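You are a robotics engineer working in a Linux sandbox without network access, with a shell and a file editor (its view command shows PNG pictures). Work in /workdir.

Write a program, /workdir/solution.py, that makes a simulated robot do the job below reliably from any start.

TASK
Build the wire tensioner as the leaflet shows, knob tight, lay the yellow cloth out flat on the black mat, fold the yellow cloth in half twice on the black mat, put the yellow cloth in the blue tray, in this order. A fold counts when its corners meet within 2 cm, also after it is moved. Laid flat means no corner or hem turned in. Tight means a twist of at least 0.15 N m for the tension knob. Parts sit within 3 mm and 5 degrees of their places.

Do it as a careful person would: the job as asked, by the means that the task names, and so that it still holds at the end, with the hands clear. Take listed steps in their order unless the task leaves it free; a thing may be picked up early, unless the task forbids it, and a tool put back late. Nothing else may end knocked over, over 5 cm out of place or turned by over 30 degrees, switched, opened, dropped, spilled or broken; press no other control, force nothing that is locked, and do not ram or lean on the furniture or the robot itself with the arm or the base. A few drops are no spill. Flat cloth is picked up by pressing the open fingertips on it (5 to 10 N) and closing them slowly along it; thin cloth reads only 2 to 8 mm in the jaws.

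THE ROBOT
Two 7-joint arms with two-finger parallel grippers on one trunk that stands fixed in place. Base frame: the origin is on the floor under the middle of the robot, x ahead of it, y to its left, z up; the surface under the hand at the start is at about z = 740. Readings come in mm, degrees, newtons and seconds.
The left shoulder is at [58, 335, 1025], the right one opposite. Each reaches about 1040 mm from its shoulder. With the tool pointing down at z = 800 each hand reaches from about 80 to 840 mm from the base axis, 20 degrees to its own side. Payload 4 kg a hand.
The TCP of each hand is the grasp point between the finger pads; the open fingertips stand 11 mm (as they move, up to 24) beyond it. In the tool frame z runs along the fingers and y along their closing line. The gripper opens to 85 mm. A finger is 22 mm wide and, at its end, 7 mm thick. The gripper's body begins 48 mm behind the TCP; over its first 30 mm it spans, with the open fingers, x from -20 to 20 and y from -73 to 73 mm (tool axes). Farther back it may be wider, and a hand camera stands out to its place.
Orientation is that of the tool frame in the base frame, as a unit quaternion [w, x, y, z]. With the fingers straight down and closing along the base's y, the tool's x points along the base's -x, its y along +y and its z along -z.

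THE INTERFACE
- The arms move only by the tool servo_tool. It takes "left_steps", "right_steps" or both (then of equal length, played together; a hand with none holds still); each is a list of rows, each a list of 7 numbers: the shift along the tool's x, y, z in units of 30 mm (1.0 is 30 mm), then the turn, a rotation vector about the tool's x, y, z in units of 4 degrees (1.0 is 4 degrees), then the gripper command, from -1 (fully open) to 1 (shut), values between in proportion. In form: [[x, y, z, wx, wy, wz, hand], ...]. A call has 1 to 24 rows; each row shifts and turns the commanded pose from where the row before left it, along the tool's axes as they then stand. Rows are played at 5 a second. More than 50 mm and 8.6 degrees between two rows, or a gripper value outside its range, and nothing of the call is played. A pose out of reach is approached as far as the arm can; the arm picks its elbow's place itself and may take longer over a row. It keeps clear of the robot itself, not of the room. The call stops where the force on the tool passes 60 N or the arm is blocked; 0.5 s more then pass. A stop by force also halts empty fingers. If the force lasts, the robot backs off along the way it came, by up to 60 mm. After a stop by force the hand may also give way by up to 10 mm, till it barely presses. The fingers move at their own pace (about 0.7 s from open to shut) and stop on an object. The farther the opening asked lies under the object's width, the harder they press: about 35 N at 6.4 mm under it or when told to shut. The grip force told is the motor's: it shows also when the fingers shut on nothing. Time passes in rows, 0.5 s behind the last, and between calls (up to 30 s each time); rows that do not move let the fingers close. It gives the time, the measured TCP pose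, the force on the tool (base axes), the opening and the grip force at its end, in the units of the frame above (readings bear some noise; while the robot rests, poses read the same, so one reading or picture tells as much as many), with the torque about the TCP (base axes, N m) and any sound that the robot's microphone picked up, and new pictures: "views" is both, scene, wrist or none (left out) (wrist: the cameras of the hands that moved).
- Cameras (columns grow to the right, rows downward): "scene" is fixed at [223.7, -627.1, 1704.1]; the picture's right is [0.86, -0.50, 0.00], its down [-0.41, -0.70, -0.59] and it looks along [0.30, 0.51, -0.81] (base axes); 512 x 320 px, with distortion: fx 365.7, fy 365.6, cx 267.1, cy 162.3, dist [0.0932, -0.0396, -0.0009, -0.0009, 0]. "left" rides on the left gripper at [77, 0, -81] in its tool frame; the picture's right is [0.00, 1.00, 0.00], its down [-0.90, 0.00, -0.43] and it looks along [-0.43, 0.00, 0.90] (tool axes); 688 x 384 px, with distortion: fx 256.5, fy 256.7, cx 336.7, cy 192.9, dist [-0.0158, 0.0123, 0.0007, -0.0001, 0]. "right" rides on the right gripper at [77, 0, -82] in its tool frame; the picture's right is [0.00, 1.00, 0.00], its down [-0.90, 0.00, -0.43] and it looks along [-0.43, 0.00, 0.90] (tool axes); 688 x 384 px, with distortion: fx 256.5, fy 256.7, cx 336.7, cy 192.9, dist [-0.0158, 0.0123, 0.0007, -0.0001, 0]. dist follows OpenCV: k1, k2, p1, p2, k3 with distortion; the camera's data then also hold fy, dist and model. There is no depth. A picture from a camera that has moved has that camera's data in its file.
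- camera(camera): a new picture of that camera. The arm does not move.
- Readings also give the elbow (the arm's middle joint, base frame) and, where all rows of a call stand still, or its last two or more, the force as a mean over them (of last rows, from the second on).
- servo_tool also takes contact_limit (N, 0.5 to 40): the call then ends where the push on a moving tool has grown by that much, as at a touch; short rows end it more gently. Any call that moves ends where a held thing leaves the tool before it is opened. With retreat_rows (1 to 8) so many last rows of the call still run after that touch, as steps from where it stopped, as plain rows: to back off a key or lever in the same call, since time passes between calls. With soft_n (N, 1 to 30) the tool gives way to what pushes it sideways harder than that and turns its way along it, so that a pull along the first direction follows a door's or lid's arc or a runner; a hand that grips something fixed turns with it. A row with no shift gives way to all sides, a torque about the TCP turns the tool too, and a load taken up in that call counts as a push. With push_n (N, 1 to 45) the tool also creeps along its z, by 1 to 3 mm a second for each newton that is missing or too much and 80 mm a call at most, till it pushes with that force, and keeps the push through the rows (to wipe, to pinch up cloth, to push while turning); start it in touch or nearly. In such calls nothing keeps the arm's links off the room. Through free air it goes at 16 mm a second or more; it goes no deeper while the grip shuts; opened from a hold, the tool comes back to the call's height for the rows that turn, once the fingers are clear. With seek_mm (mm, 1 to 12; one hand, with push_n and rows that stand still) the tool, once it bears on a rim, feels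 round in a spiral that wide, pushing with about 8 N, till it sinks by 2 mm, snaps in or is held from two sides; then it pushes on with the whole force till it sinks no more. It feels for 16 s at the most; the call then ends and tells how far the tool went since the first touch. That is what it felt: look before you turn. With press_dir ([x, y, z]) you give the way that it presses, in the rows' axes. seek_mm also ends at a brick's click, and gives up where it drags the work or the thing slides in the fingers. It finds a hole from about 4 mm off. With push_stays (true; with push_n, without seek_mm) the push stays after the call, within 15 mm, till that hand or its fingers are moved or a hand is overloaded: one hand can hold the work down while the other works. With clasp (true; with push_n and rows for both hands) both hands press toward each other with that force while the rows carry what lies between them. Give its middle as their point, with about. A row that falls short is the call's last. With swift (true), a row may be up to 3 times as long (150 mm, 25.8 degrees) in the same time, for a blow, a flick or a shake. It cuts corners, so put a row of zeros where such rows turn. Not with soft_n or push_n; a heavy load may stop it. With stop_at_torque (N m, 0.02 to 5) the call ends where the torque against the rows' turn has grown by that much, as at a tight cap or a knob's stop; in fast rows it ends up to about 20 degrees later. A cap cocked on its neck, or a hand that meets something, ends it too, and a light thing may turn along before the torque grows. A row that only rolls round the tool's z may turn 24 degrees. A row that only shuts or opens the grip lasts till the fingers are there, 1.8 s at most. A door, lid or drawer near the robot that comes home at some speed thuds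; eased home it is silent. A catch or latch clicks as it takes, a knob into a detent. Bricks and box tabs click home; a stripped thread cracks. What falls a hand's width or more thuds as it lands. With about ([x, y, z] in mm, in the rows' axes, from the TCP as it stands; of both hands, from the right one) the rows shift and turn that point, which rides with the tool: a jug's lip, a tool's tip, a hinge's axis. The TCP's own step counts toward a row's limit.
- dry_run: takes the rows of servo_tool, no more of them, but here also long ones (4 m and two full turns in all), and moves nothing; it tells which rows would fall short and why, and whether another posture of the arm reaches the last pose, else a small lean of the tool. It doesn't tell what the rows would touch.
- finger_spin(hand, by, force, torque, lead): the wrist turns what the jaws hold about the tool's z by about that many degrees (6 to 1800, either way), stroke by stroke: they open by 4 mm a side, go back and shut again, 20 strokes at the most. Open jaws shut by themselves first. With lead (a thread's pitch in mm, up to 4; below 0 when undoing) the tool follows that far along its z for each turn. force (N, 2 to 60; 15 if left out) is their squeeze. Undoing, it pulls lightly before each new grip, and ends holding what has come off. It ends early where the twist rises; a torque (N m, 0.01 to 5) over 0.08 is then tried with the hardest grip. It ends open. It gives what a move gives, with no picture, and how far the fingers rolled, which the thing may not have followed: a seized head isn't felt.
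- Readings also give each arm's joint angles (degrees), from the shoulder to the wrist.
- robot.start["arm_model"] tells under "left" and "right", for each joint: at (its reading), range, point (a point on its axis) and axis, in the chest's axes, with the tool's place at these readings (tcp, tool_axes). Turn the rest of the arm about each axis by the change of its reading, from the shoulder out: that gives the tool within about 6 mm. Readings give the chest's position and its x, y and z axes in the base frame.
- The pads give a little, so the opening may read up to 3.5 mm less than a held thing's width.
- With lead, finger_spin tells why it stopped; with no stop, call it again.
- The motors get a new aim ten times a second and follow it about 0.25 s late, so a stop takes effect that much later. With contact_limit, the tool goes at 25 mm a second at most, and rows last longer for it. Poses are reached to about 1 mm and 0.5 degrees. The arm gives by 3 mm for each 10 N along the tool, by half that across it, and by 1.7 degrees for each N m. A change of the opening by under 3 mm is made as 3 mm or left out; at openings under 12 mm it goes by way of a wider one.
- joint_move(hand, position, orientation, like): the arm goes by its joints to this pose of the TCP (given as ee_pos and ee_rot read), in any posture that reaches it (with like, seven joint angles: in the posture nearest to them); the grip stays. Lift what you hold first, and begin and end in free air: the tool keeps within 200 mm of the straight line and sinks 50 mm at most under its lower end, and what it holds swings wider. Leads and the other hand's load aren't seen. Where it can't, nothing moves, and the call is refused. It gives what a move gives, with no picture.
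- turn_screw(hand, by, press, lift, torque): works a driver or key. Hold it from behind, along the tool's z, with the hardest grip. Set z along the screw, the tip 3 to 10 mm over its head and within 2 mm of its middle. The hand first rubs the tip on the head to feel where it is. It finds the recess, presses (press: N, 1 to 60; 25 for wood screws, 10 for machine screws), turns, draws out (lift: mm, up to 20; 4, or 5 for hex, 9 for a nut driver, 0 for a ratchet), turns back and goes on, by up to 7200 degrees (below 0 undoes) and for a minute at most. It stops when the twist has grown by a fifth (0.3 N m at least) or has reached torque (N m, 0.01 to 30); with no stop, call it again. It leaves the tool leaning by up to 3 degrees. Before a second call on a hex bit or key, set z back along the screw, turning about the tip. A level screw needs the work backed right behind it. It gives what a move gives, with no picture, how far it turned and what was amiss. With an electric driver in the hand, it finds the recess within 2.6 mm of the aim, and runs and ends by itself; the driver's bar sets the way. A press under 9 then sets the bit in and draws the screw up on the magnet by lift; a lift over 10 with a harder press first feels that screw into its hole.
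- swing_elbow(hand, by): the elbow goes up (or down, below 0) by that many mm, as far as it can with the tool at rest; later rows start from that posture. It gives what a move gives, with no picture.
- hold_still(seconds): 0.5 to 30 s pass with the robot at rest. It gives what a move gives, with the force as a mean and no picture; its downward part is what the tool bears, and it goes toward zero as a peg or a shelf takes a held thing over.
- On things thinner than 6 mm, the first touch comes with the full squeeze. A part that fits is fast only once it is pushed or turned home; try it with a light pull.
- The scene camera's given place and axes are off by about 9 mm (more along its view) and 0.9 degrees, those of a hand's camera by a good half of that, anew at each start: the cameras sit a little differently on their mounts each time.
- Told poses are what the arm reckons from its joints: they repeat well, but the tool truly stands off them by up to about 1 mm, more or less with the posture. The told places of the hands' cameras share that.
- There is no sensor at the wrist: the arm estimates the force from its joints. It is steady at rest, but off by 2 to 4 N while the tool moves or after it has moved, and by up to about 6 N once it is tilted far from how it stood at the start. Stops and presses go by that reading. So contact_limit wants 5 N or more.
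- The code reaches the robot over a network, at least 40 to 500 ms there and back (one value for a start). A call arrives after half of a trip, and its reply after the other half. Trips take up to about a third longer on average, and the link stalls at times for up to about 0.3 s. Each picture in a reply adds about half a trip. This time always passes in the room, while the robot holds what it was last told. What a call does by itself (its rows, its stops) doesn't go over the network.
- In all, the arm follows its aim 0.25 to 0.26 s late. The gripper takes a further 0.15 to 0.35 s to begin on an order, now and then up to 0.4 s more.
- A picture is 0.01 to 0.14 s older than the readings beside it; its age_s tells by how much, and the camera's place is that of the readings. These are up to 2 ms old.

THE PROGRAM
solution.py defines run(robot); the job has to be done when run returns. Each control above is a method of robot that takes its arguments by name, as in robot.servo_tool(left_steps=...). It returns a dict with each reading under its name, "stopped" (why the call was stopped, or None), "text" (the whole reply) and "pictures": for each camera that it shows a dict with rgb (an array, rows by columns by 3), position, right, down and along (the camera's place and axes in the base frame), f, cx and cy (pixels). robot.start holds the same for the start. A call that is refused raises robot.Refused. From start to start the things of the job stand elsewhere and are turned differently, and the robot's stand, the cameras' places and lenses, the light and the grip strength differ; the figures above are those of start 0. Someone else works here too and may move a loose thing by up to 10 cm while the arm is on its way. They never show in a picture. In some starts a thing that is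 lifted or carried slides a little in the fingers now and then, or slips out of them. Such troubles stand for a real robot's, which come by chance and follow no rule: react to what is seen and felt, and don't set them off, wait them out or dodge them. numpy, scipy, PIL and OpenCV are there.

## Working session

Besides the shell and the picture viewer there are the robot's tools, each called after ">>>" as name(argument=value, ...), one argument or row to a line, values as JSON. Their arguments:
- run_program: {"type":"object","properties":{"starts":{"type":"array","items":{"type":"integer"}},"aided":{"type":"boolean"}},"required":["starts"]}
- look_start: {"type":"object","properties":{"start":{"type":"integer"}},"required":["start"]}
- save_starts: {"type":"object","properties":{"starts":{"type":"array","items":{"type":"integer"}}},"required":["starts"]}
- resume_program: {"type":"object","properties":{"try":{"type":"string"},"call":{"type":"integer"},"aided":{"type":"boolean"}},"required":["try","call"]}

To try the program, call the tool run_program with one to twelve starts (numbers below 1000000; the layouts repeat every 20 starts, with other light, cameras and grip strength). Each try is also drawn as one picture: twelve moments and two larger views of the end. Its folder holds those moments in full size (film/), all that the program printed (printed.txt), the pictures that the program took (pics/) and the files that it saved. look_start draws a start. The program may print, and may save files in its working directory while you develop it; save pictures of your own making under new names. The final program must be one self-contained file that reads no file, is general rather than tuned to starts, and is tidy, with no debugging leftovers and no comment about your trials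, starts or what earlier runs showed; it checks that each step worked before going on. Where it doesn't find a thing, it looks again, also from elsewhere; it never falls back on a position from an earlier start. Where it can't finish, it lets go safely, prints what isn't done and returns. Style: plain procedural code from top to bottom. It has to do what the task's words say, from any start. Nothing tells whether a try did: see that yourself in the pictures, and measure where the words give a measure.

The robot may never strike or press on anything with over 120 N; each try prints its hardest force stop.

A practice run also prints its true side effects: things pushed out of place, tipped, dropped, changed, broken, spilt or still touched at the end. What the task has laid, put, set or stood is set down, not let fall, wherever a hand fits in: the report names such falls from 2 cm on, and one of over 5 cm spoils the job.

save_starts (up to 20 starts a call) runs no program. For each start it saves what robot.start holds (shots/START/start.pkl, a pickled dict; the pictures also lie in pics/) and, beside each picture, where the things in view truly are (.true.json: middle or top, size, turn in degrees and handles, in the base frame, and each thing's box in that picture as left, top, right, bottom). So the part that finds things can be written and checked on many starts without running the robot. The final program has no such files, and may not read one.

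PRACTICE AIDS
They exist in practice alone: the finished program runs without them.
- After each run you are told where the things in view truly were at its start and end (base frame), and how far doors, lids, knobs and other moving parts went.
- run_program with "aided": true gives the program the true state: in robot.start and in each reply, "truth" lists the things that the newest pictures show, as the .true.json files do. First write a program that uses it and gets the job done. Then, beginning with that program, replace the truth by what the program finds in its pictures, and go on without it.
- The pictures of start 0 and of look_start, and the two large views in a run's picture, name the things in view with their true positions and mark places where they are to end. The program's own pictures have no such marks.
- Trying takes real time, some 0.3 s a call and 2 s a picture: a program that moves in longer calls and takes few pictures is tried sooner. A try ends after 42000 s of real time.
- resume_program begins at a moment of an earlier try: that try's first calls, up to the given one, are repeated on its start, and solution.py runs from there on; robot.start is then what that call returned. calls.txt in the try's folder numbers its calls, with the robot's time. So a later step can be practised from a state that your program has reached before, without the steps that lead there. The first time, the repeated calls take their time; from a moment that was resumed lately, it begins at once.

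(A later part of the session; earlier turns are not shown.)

```bash
cd /workdir/dev; mkdir -p old/ctx22; cp p?_*.py old/ctx22/; ls old; cat p3_parts.py p4_tensioner.py
```

```text
ctx10
ctx11
ctx12
ctx13
ctx14
ctx15
ctx16
ctx17
ctx18
ctx19
ctx20
ctx21
ctx22
ctx8
ctx9
p5_cloth.py
p5_cloth.py~
p6_handling.py
p6_handling.py~
p7_fold.py
p7_fold.py~


# ---------------------------------------------------------------- seeing the tensioner's parts

PARTS = {
    "pressure disc": {"radius": 19.0, "height": 8.0, "hole": 4.5, "jaws": 0.0, "gives": 6.0},
    "felt pad": {"radius": 17.0, "height": 10.0, "hole": 4.2, "jaws": 22.0, "gives": 11.0},
    "buffer sleeve": {"radius": 11.0, "height": 22.0, "hole": 4.3, "jaws": 15.5, "gives": 5.5},
    "thrust collar": {"radius": 13.0, "height": 9.0, "hole": 4.5, "jaws": 0.0, "gives": 6.0},
    "tension knob": {"radius": 16.5, "height": 16.0, "hole": 3.8, "jaws": 0.0, "gives": 6.0},
}
LEAFLET_ORDER = ["pressure disc", "felt pad", "felt pad", "pressure disc", "buffer sleeve", "thrust collar"]
KNOB = "tension knob"
HOLE_RADIUS = 4.7
PLATE_SIDES = np.array([100.0, 80.0])
PLATE_HEIGHT, HUB_HEIGHT, STUD_HEIGHT = 12.0, 22.0, 103.0
HUB_RADIUS, STUD_RADIUS = 22.0, 3.7
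PALM_ROOM = 46.0
THREAD_START, THREAD_PITCH = 6.6, 1.25


def edge_field(rgb, valid, sigma):
    """Each pixel's edge as a complex number: twice the edge's bearing, and a length near 1 for any clear edge."""
    tones = blur(np.log(rgb + 12), sigma)
    down, across = np.gradient(tones, axis=(0, 1))
    field = ((down + 1j * across) ** 2).sum(-1)
    return field / (np.abs(field) + 0.002) * ndimage.binary_erosion(valid, iterations=2)


def ring_response(field, radius):
    """How fully a circle of this radius, round each pixel, runs along edges."""
    span = np.arange(-int(radius) - 3, int(radius) + 4)
    offset = span[:, None] + 1j * span[None, :]
    weight = np.exp(-0.5 * ((np.abs(offset) - radius) / 0.8) ** 2)
    kernel = weight / weight.sum() * np.exp(2j * np.angle(offset))
    return sum(cv2.filter2D(np.float32(part(field)), -1, np.float32(part(kernel))) for part in (np.real, np.imag))


def kind_by_colour(colour, wood):
    """The parts that can have this colour, judged against the wooden top in the same light."""
    red, green, blue = np.log((colour + 4) / (wood + 4))
    warmth, yellowness = red - green, green - blue
    if warmth > 0.3:
        return ["buffer sleeve"]
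    if yellowness > 0.0 and green > -0.3:
        return ["thrust collar"]
    if green > 0.2:
        return ["felt pad", "thrust collar", "pressure disc"] if yellowness > -0.26 else ["pressure disc", "felt pad"]
    if warmth > -0.1:
        return []
    return ["tension knob", "pressure disc"] if green > -0.3 else ["tension knob"]


def wood_colour(rgb, valid):
    warm = valid & (np.log((rgb[..., 0] + 4) / (rgb[..., 2] + 4)) > 0.4)
    if warm.sum() > 1500:
        world["wood"] = np.median(rgb[warm], axis=0)
    return world["wood"]


def is_paper(rgb):
    return rgb[..., 2] > 1.9 * world["wood"][2]


def printed(picture, xy, radius):
    """Whether what is seen at this place is a drawing on the leaflet: it has paper round it."""
    ring = project(picture, with_z(xy[:2] + radius * heading(np.arange(0, 360, 5)).T, world["table"]))
    valid = sample(clear_of_fingers(picture), ring) > 0.99
    return (is_paper(sample(picture["rgb"], ring)) & valid).sum() > 0.45 * valid.sum()


def fit_circle(picture, centre, radius, play, radius_play, normal=(0.0, 0.0, 1.0)):
    """The circle near a given one that runs best along edges in the picture: its centre, its radius and how well (0 to 1)."""
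    first = unit(np.cross([0.0, 1.0, 0.0], normal))
    plane = np.array([first, np.cross(normal, first)])
    spokes = heading(np.arange(0, 360, 5)).T
    span = min(1.5 * play + radius_play + 1, radius - 0.5)
    radii = radius + np.arange(-span, 1.5 * play + radius_play + 1, 0.1)
    pixels = project(picture, centre + (spokes @ plane)[:, None] * radii[None, :, None])
    tones = sample(np.log(picture["rgb"].astype(np.float32) + 12), pixels)
    edges = np.linalg.norm(ndimage.gaussian_filter1d(tones, 3, axis=1, order=1, mode="nearest"), axis=-1)
    edges /= edges.max(1, keepdims=True) + 0.002
    best, coarse = np.array([0.0, 0.0, radius]), 0.5
    for reach, stride in (([play, play, radius_play], coarse), ([coarse, coarse, min(coarse, radius_play)], 0.1)):
        grid = np.meshgrid(*[b + np.arange(-r, r + stride / 2, stride) for b, r in zip(best, reach)])
        tries = np.stack(grid, -1).reshape(-1, 3)
        along = tries[:, :2] @ spokes.T
        hits = along + np.sqrt(np.maximum(tries[:, 2:] ** 2 - (tries[:, :2] ** 2).sum(1)[:, None] + along ** 2, 0))
        index = np.clip(np.round((hits - radii[0]) / 0.1).astype(int), 0, len(radii) - 1)
        scores = edges[np.arange(len(spokes)), index].mean(1)
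        best = tries[scores.argmax()]
    return centre + best[:2] @ plane, best[2], float(scores.max())


def surface_under(xy):
    return world["mat_z"] if within_rectangle(xy, world["mat"]) > 0 else world["table"]


def on_plate(xy):
    return world["foot"] is not None and within_rectangle(xy, world["foot"]) > 0


def parts_in(picture, centre, half):
    """The parts that lie flat near a place in this picture, the clearest first."""
    found = []
    for kind, shape in PARTS.items():
        rgb, valid, origin = top_view(picture, centre, half, world["table"] + shape["height"])
        field = edge_field(rgb, valid, 0.8)
        rim, hole = ring_response(field, shape["radius"]), ring_response(field, HOLE_RADIUS)
        score = 0.6 * rim + 0.4 * hole
        wood = wood_colour(rgb, valid)
        for spot in np.argwhere((score > 0.62) & (hole > 0.5) & (score == ndimage.maximum_filter(score, 15))):
            face = spot + (shape["radius"] + HOLE_RADIUS) / 2 * heading(np.arange(0, 360, 15)).T
            kinds = kind_by_colour(np.median(sample(rgb, face[:, ::-1]), axis=0), wood)
            if kind in kinds and not printed(picture, origin + spot, 42):
                top = with_z(origin + spot, surface_under(origin + spot) + shape["height"])
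                raised = on_level(picture, project(picture, top), top[2] + PLATE_HEIGHT)[0]
                top = raised if on_plate(raised) else top
                top, radius, _ = fit_circle(picture, top, shape["radius"], 2.0, 2.5)
                doubt = 0.15 * abs(radius - shape["radius"]) + 0.04 * kinds.index(kind)
                found.append({"kind": kind, "top": top, "radius": radius, "score": float(score[tuple(spot)]) - doubt})
    return distinct([part for part in found if part["score"] > 0.45])


def distinct(parts):
    kept = []
    for part in sorted(parts, key=lambda part: -part["score"]):
        if all(distance(part["top"], other["top"]) > 20 for other in kept):
            kept.append(part)
    return kept


def green_in(picture, centre, half):
    """Where a top view at the height of the foot's plate is green, and the place of its first pixel."""
    rgb, valid, origin = top_view(picture, centre, half, world["table"] + PLATE_HEIGHT)
    red, green, blue = np.moveaxis(np.log((blur(rgb, 1.0) + 4) / (wood_colour(rgb, valid) + 4)), -1, 0)
    return opened(valid & (green - red > 0.27) & (2 * green - red - blue > 0.12), 2), origin


def foot_in(picture, centre, half):
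    """The green plate of the tensioner's foot in this picture, or None.

    Its yaw is that of its long side. What is missing of it is taken to lie beyond the picture's near edge."""
    green, origin = green_in(picture, centre, half)
    labels, count = ndimage.label(green)
    for label in range(1, count + 1):
        region = labels == label
        if not 3300 < region.sum() < 9500:
            continue
        plate = rectangle_of(region, origin, 1.0)
        if plate["sides"][1] > plate["sides"][0]:
            plate.update(sides=plate["sides"][::-1], yaw=plate["yaw"] + 90)
        missing = PLATE_SIDES - plate["sides"]
        if -12 < missing.min() and missing.max() < 16 and not printed(picture, plate["middle"], 75):
            axes = np.array([heading(plate["yaw"]), heading(plate["yaw"] + 90)])
            back = np.maximum(missing - 2, 0) / 2 * (axes @ heading(picture["pose"][3]))
            return dict(plate, middle=plate["middle"] - back @ axes, sides=PLATE_SIDES)
    return None


# ---------------------------------------------------------------- building the tensioner

def over_stud():
    """The TCP height at which a held part clears the stud."""
    return world["table"] + STUD_HEIGHT + 42


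def remember(picture, centre, half):
    """Update the lists of loose parts and the foot's place from a picture."""
    world["foot"] = foot_in(picture, centre, half) or world["foot"]
    seen = parts_in(picture, centre, half)
    if world["foot"]:
        seen = [part for part in seen if distance(part["top"], world["foot"]["middle"]) > 30]
    world["parts"] = distinct(seen + world["parts"])
    return seen


def search_table(wide):
    """Look over the table beside the mat for the foot and the loose parts; if wide, over the mat and farther out too."""
    spots = [(-90, -250), (90, -250), (90, -430), (-90, -430)]
    if wide:
        spots = [(0, 100), (0, -80)] + spots[:3] + [(60, -580), (-120, -580)] + spots[3:]
    world["parts"], tall = [], []
    arm["right"]["grip"] = -1.0
    for spot in spots:
        xy = world["mat"]["middle"] + spot
        travel("right", viewing_pose(xy, world["table"] + 330, -90, 15), over_stud() + 60, step=48, within=15)
        picture = shoot("right")
        remember(picture, xy + (0, -60), 300)
        rgb, valid, origin = top_view(picture, xy + (200, 0), 240, world["table"], 4.0)
        pale = valid & is_paper(rgb) & (rgb[..., 0] > rgb[..., 2])
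        tall.append(origin + 4.0 * np.argwhere(opened(closed(pale, 3), 9))[::5])
    tall = np.vstack(tall)
    world["leaflet"] = tall[tall[:, 0] > world["mat"]["middle"][0] + 100]
    log("search", [(p["kind"], p["top"][:2].round().tolist(), round(p["score"], 2)) for p in world["parts"]], world["foot"], len(world["leaflet"]))


def room_for_hand(xy, yaw, gap, low, tall):
    """The least distance from the fingers to low things, and from the hand's body and camera to tall ones."""
    room = 40.0
    shapes = [(low, (0, 0), (11, gap / 2 + 9)), (tall, (0, 0), (22, gap / 2 + 38)), (tall, (0, 0), (42, 42)), (tall, (-65, 0), (35, 25))]
    for things, middle, half_sides in shapes:
        for points, radius in things:
            if len(points):
                offsets = np.atleast_2d(points)[:, :2] - xy[:2]
                local = np.column_stack([offsets @ heading(yaw), offsets @ heading(yaw + 90)]) - middle
                beyond = np.abs(local) - half_sides
                outside = np.linalg.norm(np.maximum(beyond, 0), axis=1) + np.minimum(beyond.max(1), 0)
                room = min(room, outside.min() - radius)
    return room


def plate_points():
    foot = world["foot"]
    along, across = heading(foot["yaw"]), heading(foot["yaw"] + 90)
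    return [foot["middle"] + a * along + b * across for a in np.linspace(-50, 50, 7) for b in np.linspace(-40, 40, 6)]


def eyelet_places():
    """The two places where the foot's eyelet may stand."""
    return [world["foot"]["middle"] + 42 * heading(world["foot"]["yaw"] + turn) for turn in (0, 180)]


def picking_yaw(part, gap):
    """The yaw that leaves the most room round the hand at this part; of equally good ones, one that needs little turning."""
    middle, target = world["foot"]["middle"], stacking_yaw()
    low = [([middle], HUB_RADIUS) if on_plate(part["top"]) else (plate_points(), 2), (eyelet_places(), 12)]
    low += [([other["top"]], other["radius"]) for other in world["parts"] if distance(other["top"], part["top"]) > 15]
    tall = [([middle], 8), (world["leaflet"], -25)]
    return max(wrist_yaws("right", part["top"], 0.0, 10.0),
               key=lambda yaw: min(room_for_hand(part["top"], yaw, gap, low, tall), 18) - 0.02 * abs(yaw - target))


def stacking_yaw():
    """A yaw that keeps the fingers off the foot's eyelet and the camera off the leaflet."""
    foot = world["foot"]
    options = [(yaw, off) for off in (-25, 0, 25) for yaw in wrist_yaws("right", foot["middle"], foot["yaw"] + off)]
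    return max(options, key=lambda o: min(room_for_hand(foot["middle"], o[0], 55, [], [(world["leaflet"], -25)]), 25)
               - 0.05 * abs(o[0] + 80) - 0.15 * abs(o[1]))[0]


def inspect_part(part, gap):
    """Look at a part from straight above. Returns it as now seen, with the yaw to take it at, or None if it is gone."""
    for _ in range(3):
        yaw = picking_yaw(part, gap)
        travel("right", viewing_pose(part["top"][:2] - 10 * heading(yaw), over_stud() + 81, yaw), over_stud())
        world["parts"] = [other for other in world["parts"] if distance(other["top"], part["top"]) > 25]
        seen = [other for other in remember(shoot("right"), part["top"], 150) if other["kind"] == part["kind"]]
        if not seen:
            return None
        before, part = part, min(seen, key=lambda other: distance(other["top"], part["top"]))
        if distance(part["top"], before["top"]) < 15:
            return dict(part, yaw=yaw)
    return None


def holding(kind):
    """Whether the right hand presses on something as wide as this part."""
    shape = PARTS[kind]
    return -shape["gives"] < arm["right"]["gap"] - 2 * shape["radius"] < 3 and arm["right"]["squeeze"] > 2


def rim_seen(picture, kind, top):
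    """Whether the picture shows the rim of such a part round this point."""
    log("rim", kind, *fit_circle(picture, top, PARTS[kind]["radius"], 2.0, 0.0)[::2])
    return fit_circle(picture, top, PARTS[kind]["radius"], 2.0, 0.0)[2] > 0.52


def shift_in_hand(picture, kind, top):
    """How far from this point of the tool frame a picture shows the middle of the held part's top, by its rim and its hole."""
    shape, axes, tcp = PARTS[kind], axes_of(picture["pose"]), picture["pose"][:3]
    bevel = tcp + axes @ (top + [0, 0, 0.9])
    rgb, valid, origin = top_view(picture, bevel, 30, bevel[2], 0.5)
    field = edge_field(rgb, np.ones_like(valid), 1.2)
    field /= np.abs(field) + 0.3
    score = ring_response(field, 2 * shape["radius"]) + ring_response(field, 2 * shape["hole"])
    shifts = (with_z(origin + 0.5 * np.moveaxis(np.indices(score.shape), 0, -1), bevel[2]) - bevel) @ axes
    score *= (np.abs(shifts[..., 0]) < 9) & (np.abs(shifts[..., 1]) < 2.5)
    log("in hand", top, shifts[np.unravel_index(score.argmax(), score.shape)], score.max(), arm["right"]["gap"])
    return shifts[np.unravel_index(score.argmax(), score.shape)] * [1, 1, 0] * (score.max() > 0.7)


def take_part(part, gap, askew):
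    """Grip a part low down by its rim and lift it; unless it lies askew, only if its rim is seen between the fingers.

    Returns how it is held (where its top's middle should lie in the tool frame, and how far from there it is seen), or None."""
    kind, shape = part["kind"], PARTS[part["kind"]]
    floor = part["top"][2] - shape["height"]
    grasp = pose_at(part["top"], floor + 1.5 + tip_reach(2 * shape["radius"] - 2), part["yaw"])
    travel("right", pose_at(grasp, grasp[2] + shape["height"] + 6, grasp[3]), over_stud(), within=1.5)
    held = None
    if askew or rim_seen(shoot("right"), kind, part["top"]):
        lower("right", grasp, 5, 9)
        if arm["right"]["pose"][2] < grasp[2] + 2.5:
            set_jaws({"right": shape["jaws"]})
            pose = arm["right"]["pose"]
            log("gripped", kind, arm["right"]["gap"], arm["right"]["squeeze"], pose - grasp, arm["right"]["force"])
            top = axes_of(pose).T @ (part["top"] - pose[:3]) * [1, 0, 1]
            held = {"top": top, "shift": shift_in_hand(shoot("right"), kind, top)}
    if held and holding(kind):
        go("right", at_height("right", grasp[2] + 12), step=12, within=8)
    else:
        set_jaws({"right": gap})
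    go("right", at_height("right", over_stud()))
    return held if holding(kind) else None


def slide_clear(part):
    """If the part lies against the foot's plate, press the shut fingertips on it and draw it away from there."""
    top = part["top"]
    if on_plate(top) or within_rectangle(top, world["foot"]) < -part["radius"] - 15:
        return
    away = unit(top[:2] - min(plate_points(), key=lambda point: distance(point, top)))
    away = heading(bearing(away) - wrap(bearing(away) - world["foot"]["yaw"], 90))
    goal, yaw = top[:2] + 26 * away, picking_yaw(part, 0)
    goal[0] = max(goal[0], world["mat"]["middle"][0] - world["mat"]["sides"][0] / 2)
    arm["right"]["grip"] = 1.0
    if travel("right", pose_at(top[:2] + 3 * away, top[2] + tip_reach(0) + 10, yaw), over_stud(), within=1.5):
        lower("right", at_height("right", top[2] + tip_reach(0) - 2), 4, 7)
        here = arm["right"]["pose"]
        follow({"right": [here] * 3 + [pose_at(goal, *here[2:4])]}, 4, push_n=6)
        log("SLID CLEAR", top, goal, here, arm["right"]["pose"])
    go("right", at_height("right", over_stud()))


def fetch(kind):
    """Find a part of this kind and pick it up; one that leans on something is first laid on the mat. Returns how it is held."""
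    gap = 2 * PARTS[kind]["radius"] + 16
    searches, misses = 0, 0
    for _ in range(16):
        known = [part for part in world["parts"] if part["kind"] == kind]
        if not known:
            if searches == 3:
                break
            search_table(wide=searches > 0)
            searches += 1
            continue
        arm["right"]["grip"] = grip_for(gap)
        part = inspect_part(known[0], gap)
        if part is None:
            continue
        held = take_part(part, gap, misses > 1)
        if held is None:
            misses += 1
            slide_clear(part)
            continue
        world["parts"] = [other for other in world["parts"] if distance(other["top"], part["top"]) > 15]
        if misses < 2:
            return held
        set_aside(kind)
        misses = 0
    raise Trouble("the %s could not be found and picked up" % kind)


def set_aside(kind):
    """Set the held part down on the mat, to be taken afresh from there."""
    shape, spot, yaw = PARTS[kind], world["mat"]["middle"] - (0, 60), arm["right"]["pose"][3]
    travel("right", pose_at(spot, world["mat_z"] + 45, yaw), over_stud())
    lower("right", pose_at(spot, world["mat_z"] + tip_reach(arm["right"]["gap"]) + 1, yaw), 4, 7)
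    set_jaws({"right": 2 * shape["radius"] + 16})
    log("SET ASIDE", kind)
    world["parts"].insert(0, {"kind": kind, "top": with_z(spot, world["mat_z"] + shape["height"]), "radius": shape["radius"], "score": 1})


def stud_in(picture):
    """Keep the stud's top and direction from a picture taken straight above it. Returns whether it was seen."""
    foot = world["foot"]
    under = [surface_under(point) for point in plate_points()]
    floor = np.mean([np.mean(under), np.max(under)])
    base, _, sure = fit_circle(picture, with_z(foot["middle"], floor + HUB_HEIGHT), HUB_RADIUS, 3.0, 0.0)
    base = base if sure > 0.5 else with_z(foot["middle"], base[2])
    fits = [fit_circle(picture, with_z(base[:2] + shift, floor + STUD_HEIGHT), STUD_RADIUS, 1.5, 0.5)
            for shift in [np.zeros(2), *(2.8 * heading(np.arange(0, 360, 60)).T)]]
    top, _, quality = max(fits, key=lambda fit: fit[2])
    log("stud", foot["middle"], base, sure, top, quality, np.ptp(under))
    world["stud"] = top
    world["axis"] = unit(top - base) if np.ptp(under) else np.array([0.0, 0.0, 1.0])
    return quality > 0.55


def locate_stud():
    """Look at the stud from straight above. Returns the picture, or None if it is not found."""
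    for offset in (14, 14, 8, 18, 3, 11):
        aim, yaw = world["foot"]["middle"], stacking_yaw()
        travel("right", viewing_pose(aim - offset * heading(yaw), over_stud() + 81, yaw), over_stud())
        picture = shoot("right")
        foot = foot_in(picture, aim, 190)
        if foot is None:
            go("right", viewing_pose(aim - 40 * heading(yaw), world["table"] + 340, yaw, 10), within=15)
            world["foot"] = foot_in(shoot("right"), aim, 260) or world["foot"]
            continue
        world["foot"] = foot
        if distance(foot["middle"], aim) < 9 and stud_in(picture):
            return picture
    return None


def foot_in_place(picture):
    """Whether what this picture shows of the foot's plate lies where the plate was last seen."""
    green, origin = green_in(picture, world["foot"]["middle"], 130)
    depths = within_rectangle(origin + np.argwhere(largest(green)), world["foot"])
    log("in place", len(depths), (depths < -3).sum())
    return len(depths) > 1500 and np.mean(depths < -4) < 0.02


def pose_on_stud(point, depth, yaw):
    """The pose, with the tool along the stud, that puts a point of the tool frame this far down the stud's axis."""
    axis = world["axis"]
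    pose = pose_at((0, 0), 0, yaw, lean_toward(-axis, np.degrees(np.arccos(min(axis[2], 1.0)))))
    pose[:3] = world["stud"] - depth * axis - axes_of(pose) @ point
    return pose


def depth_on_stud(point):
    pose = arm["right"]["pose"]
    return float((world["stud"] - pose[:3] - axes_of(pose) @ point) @ world["axis"])


def bring_over_stud(kind, held):
    """Hold the part just over the stud. Returns the middle of its underside in the tool frame, or None if it has slid or is lost."""
    under = held["top"] + held["shift"] / 2 + [0, 0, PARTS[kind]["height"]]
    for _ in range(4):
        picture = locate_stud() if holding(kind) else None
        if picture is None or not holding(kind):
            return None
        yaw = picture["pose"][3]
        go("right", pose_on_stud(under, -14, yaw), pose_on_stud(under, -6, yaw), within=0.7)
        picture = shoot("right")
        if not holding(kind) or distance(shift_in_hand(picture, kind, held["top"]), held["shift"]) > 1.7:
            return None
        if foot_in_place(picture):
            go("right", pose_on_stud(under, -4, yaw), within=0.6)
            return under
    return None


def thread_on(kind, held, seat):
    """Slide the held part down the stud, whose top stands seat above the stack, till it rests there or the palm is near.

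    Returns whether it has come so far."""
    under = bring_over_stud(kind, held)
    if under is None:
        return False
    yaw = arm["right"]["pose"][3]
    touched = lower("right", pose_on_stud(under, min(8, seat - 1.5), yaw), 2, 6)
    log("enter", touched, depth_on_stud(under), arm["right"]["force"])
    if touched and holding(kind) and depth_on_stud(under) < 4:
        hold("right", 5, push_n=8, seek_mm=4)
        log("seek", depth_on_stud(under))
        under[:2] = (axes_of(arm["right"]["pose"]).T @ (world["stud"] - arm["right"]["pose"][:3]))[:2]
    if depth_on_stud(under) < 4 or not holding(kind):
        return False
    goal = min(seat + 1.5, PALM_ROOM + under[2])
    for limit in (14, 20):
        if depth_on_stud(under) < goal - (8 if limit == 20 else 0):
            lower("right", pose_on_stud(under, goal, yaw), 5, limit)
    log("down", depth_on_stud(under), seat, arm["right"]["force"])
    return depth_on_stud(under) > max(goal - 8, 4.5)


def on_stack(kind, seat):
    """Let go, rise and see whether such a part now lies on the stack."""
    set_jaws({"right": 2 * PARTS[kind]["radius"] + 14})
    go("right", at_height("right", over_stud()))
    top = world["stud"] - (seat - PARTS[kind]["height"]) * world["axis"]
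    for turn in (0, 180):
        yaw = wrist_yaws("right", top, arm["right"]["pose"][3] + turn, 360)[:1] or [arm["right"]["pose"][3]]
        go("right", pose_at(top, over_stud(), yaw[0]))
        if rim_seen(shoot("right"), kind, top):
            return True
    return False


def stroke_left():
    """How far the right wrist can still turn clockwise."""
    return arm["right"]["pose"][3] - middle_yaw("right", arm["right"]["pose"]) + 125


def turn_knob(angle, step, **options):
    """Turn the held knob, pressing on it so that the foot stays put. Returns whether it met a twist, and how far it went."""
    before = arm["right"]["pose"][3]
    stopped = roll("right", angle, step, push_n=10, **options)
    world["knob turned"] += before - arm["right"]["pose"][3]
    log("stroke", bool(stopped), round(before - arm["right"]["pose"][3]), round(world["knob turned"]), arm["right"]["pose"][:3], arm["right"]["force"], arm["right"]["torque"][2])
    return bool(stopped), before - arm["right"]["pose"][3]


def stack_part(kind, seat):
    """Put a part of this kind on the stud, whose top stands seat above where the part comes to rest."""
    for _ in range(8):
        world["knob turned"] = 0.0
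        if not thread_on(kind, fetch(kind), seat):
            go("right", at_height("right", over_stud()))
            if holding(kind):
                set_aside(kind)
                continue
        elif kind == KNOB and holding(kind):
            turn_knob(np.clip(stroke_left(), 24, 240), 12, stop_at_torque=0.45)
        if on_stack(kind, seat) or (locate_stud() and on_stack(kind, seat)):
            return
    raise Trouble("the %s is not on the stud" % kind)


def grip_knob(seat):
    """Take the knob afresh where it now stands on the stud, the wrist wound back for a full stroke. Returns the hand's height."""
    depth = min(THREAD_START + THREAD_PITCH * world["knob turned"] / 360, seat)
    under = np.array([0.0, 0.0, tip_reach(31) + 0.5])
    yaw = middle_yaw("right", world["stud"]) + 115
    set_jaws({"right": 2 * PARTS[KNOB]["radius"] + 14})
    if yaw - arm["right"]["pose"][3] > 10:
        roll("right", arm["right"]["pose"][3] - yaw, 23)
    pose = pose_on_stud(under, depth, yaw)
    go("right", pose_at(pose, arm["right"]["pose"][2], yaw, pose[4:]), within=1.5)
    lower("right", pose, 5, 9)
    set_jaws({"right": 0})
    log("knob", arm["right"]["pose"] - pose, arm["right"]["gap"], arm["right"]["force"], arm["right"]["torque"][2])
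    if not holding(KNOB):
        set_jaws({"right": 2 * PARTS[KNOB]["radius"] + 14})
        raise Trouble("the knob could not be gripped on the stud")
    return arm["right"]["pose"][2]


def tighten_knob(seat):
    """Screw the knob down till it clearly resists with more than the twist asked for.

    The wrist feels that twist; where the grip is too weak to give it, the fingers slip round the knob and sink down it."""
    full_travel = 360 * (seat - THREAD_START) / THREAD_PITCH
    met, signs, level = False, 0, grip_knob(seat)
    for _ in range(90):
        near_seat = world["knob turned"] > full_travel - 300
        if world["knob turned"] > full_travel + 720:
            break
        if stroke_left() < 55:
            level = grip_knob(seat)
        if met and near_seat:
            met, went = turn_knob(24, 3, stop_at_torque=0.3)
            seated = met and went < 12
        else:
            met = turn_knob(min(stroke_left() - 25, 72 if near_seat else 240), 12, stop_at_torque=0.3 if near_seat else 0.45)[0]
            seated = False
        slipped = near_seat and arm["right"]["pose"][2] < level - 9
        if seated and not slipped:
            turn_knob(18, 2)
        if seated or slipped:
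            loaded = arm["right"]["torque"][2]
            set_jaws({"right": 2 * PARTS[KNOB]["radius"] + 14})
            twist = loaded - arm["right"]["torque"][2]
            signs += 2 if twist > 0.27 else 1 if twist > 0.18 or slipped else 0
            log("twist", twist, slipped, signs)
            if signs >= 2 and on_stack(KNOB, seat):
                log(DBG["truth"].get(KNOB), DBG["truth"].get("tensioner foot"))
                return
            level = grip_knob(seat)
    raise Trouble("the knob is not tight")


def build_tensioner():
    search_table(wide=False)
    if world["foot"] is None:
        search_table(wide=True)
    if world["foot"] is None or locate_stud() is None:
        raise Trouble("the tensioner's foot was not found")
    seat = STUD_HEIGHT - HUB_HEIGHT
    for kind in LEAFLET_ORDER:
        stack_part(kind, seat)
        seat -= PARTS[kind]["height"]
    stack_part(KNOB, THREAD_START)
    tighten_knob(seat)
    park("right")
```

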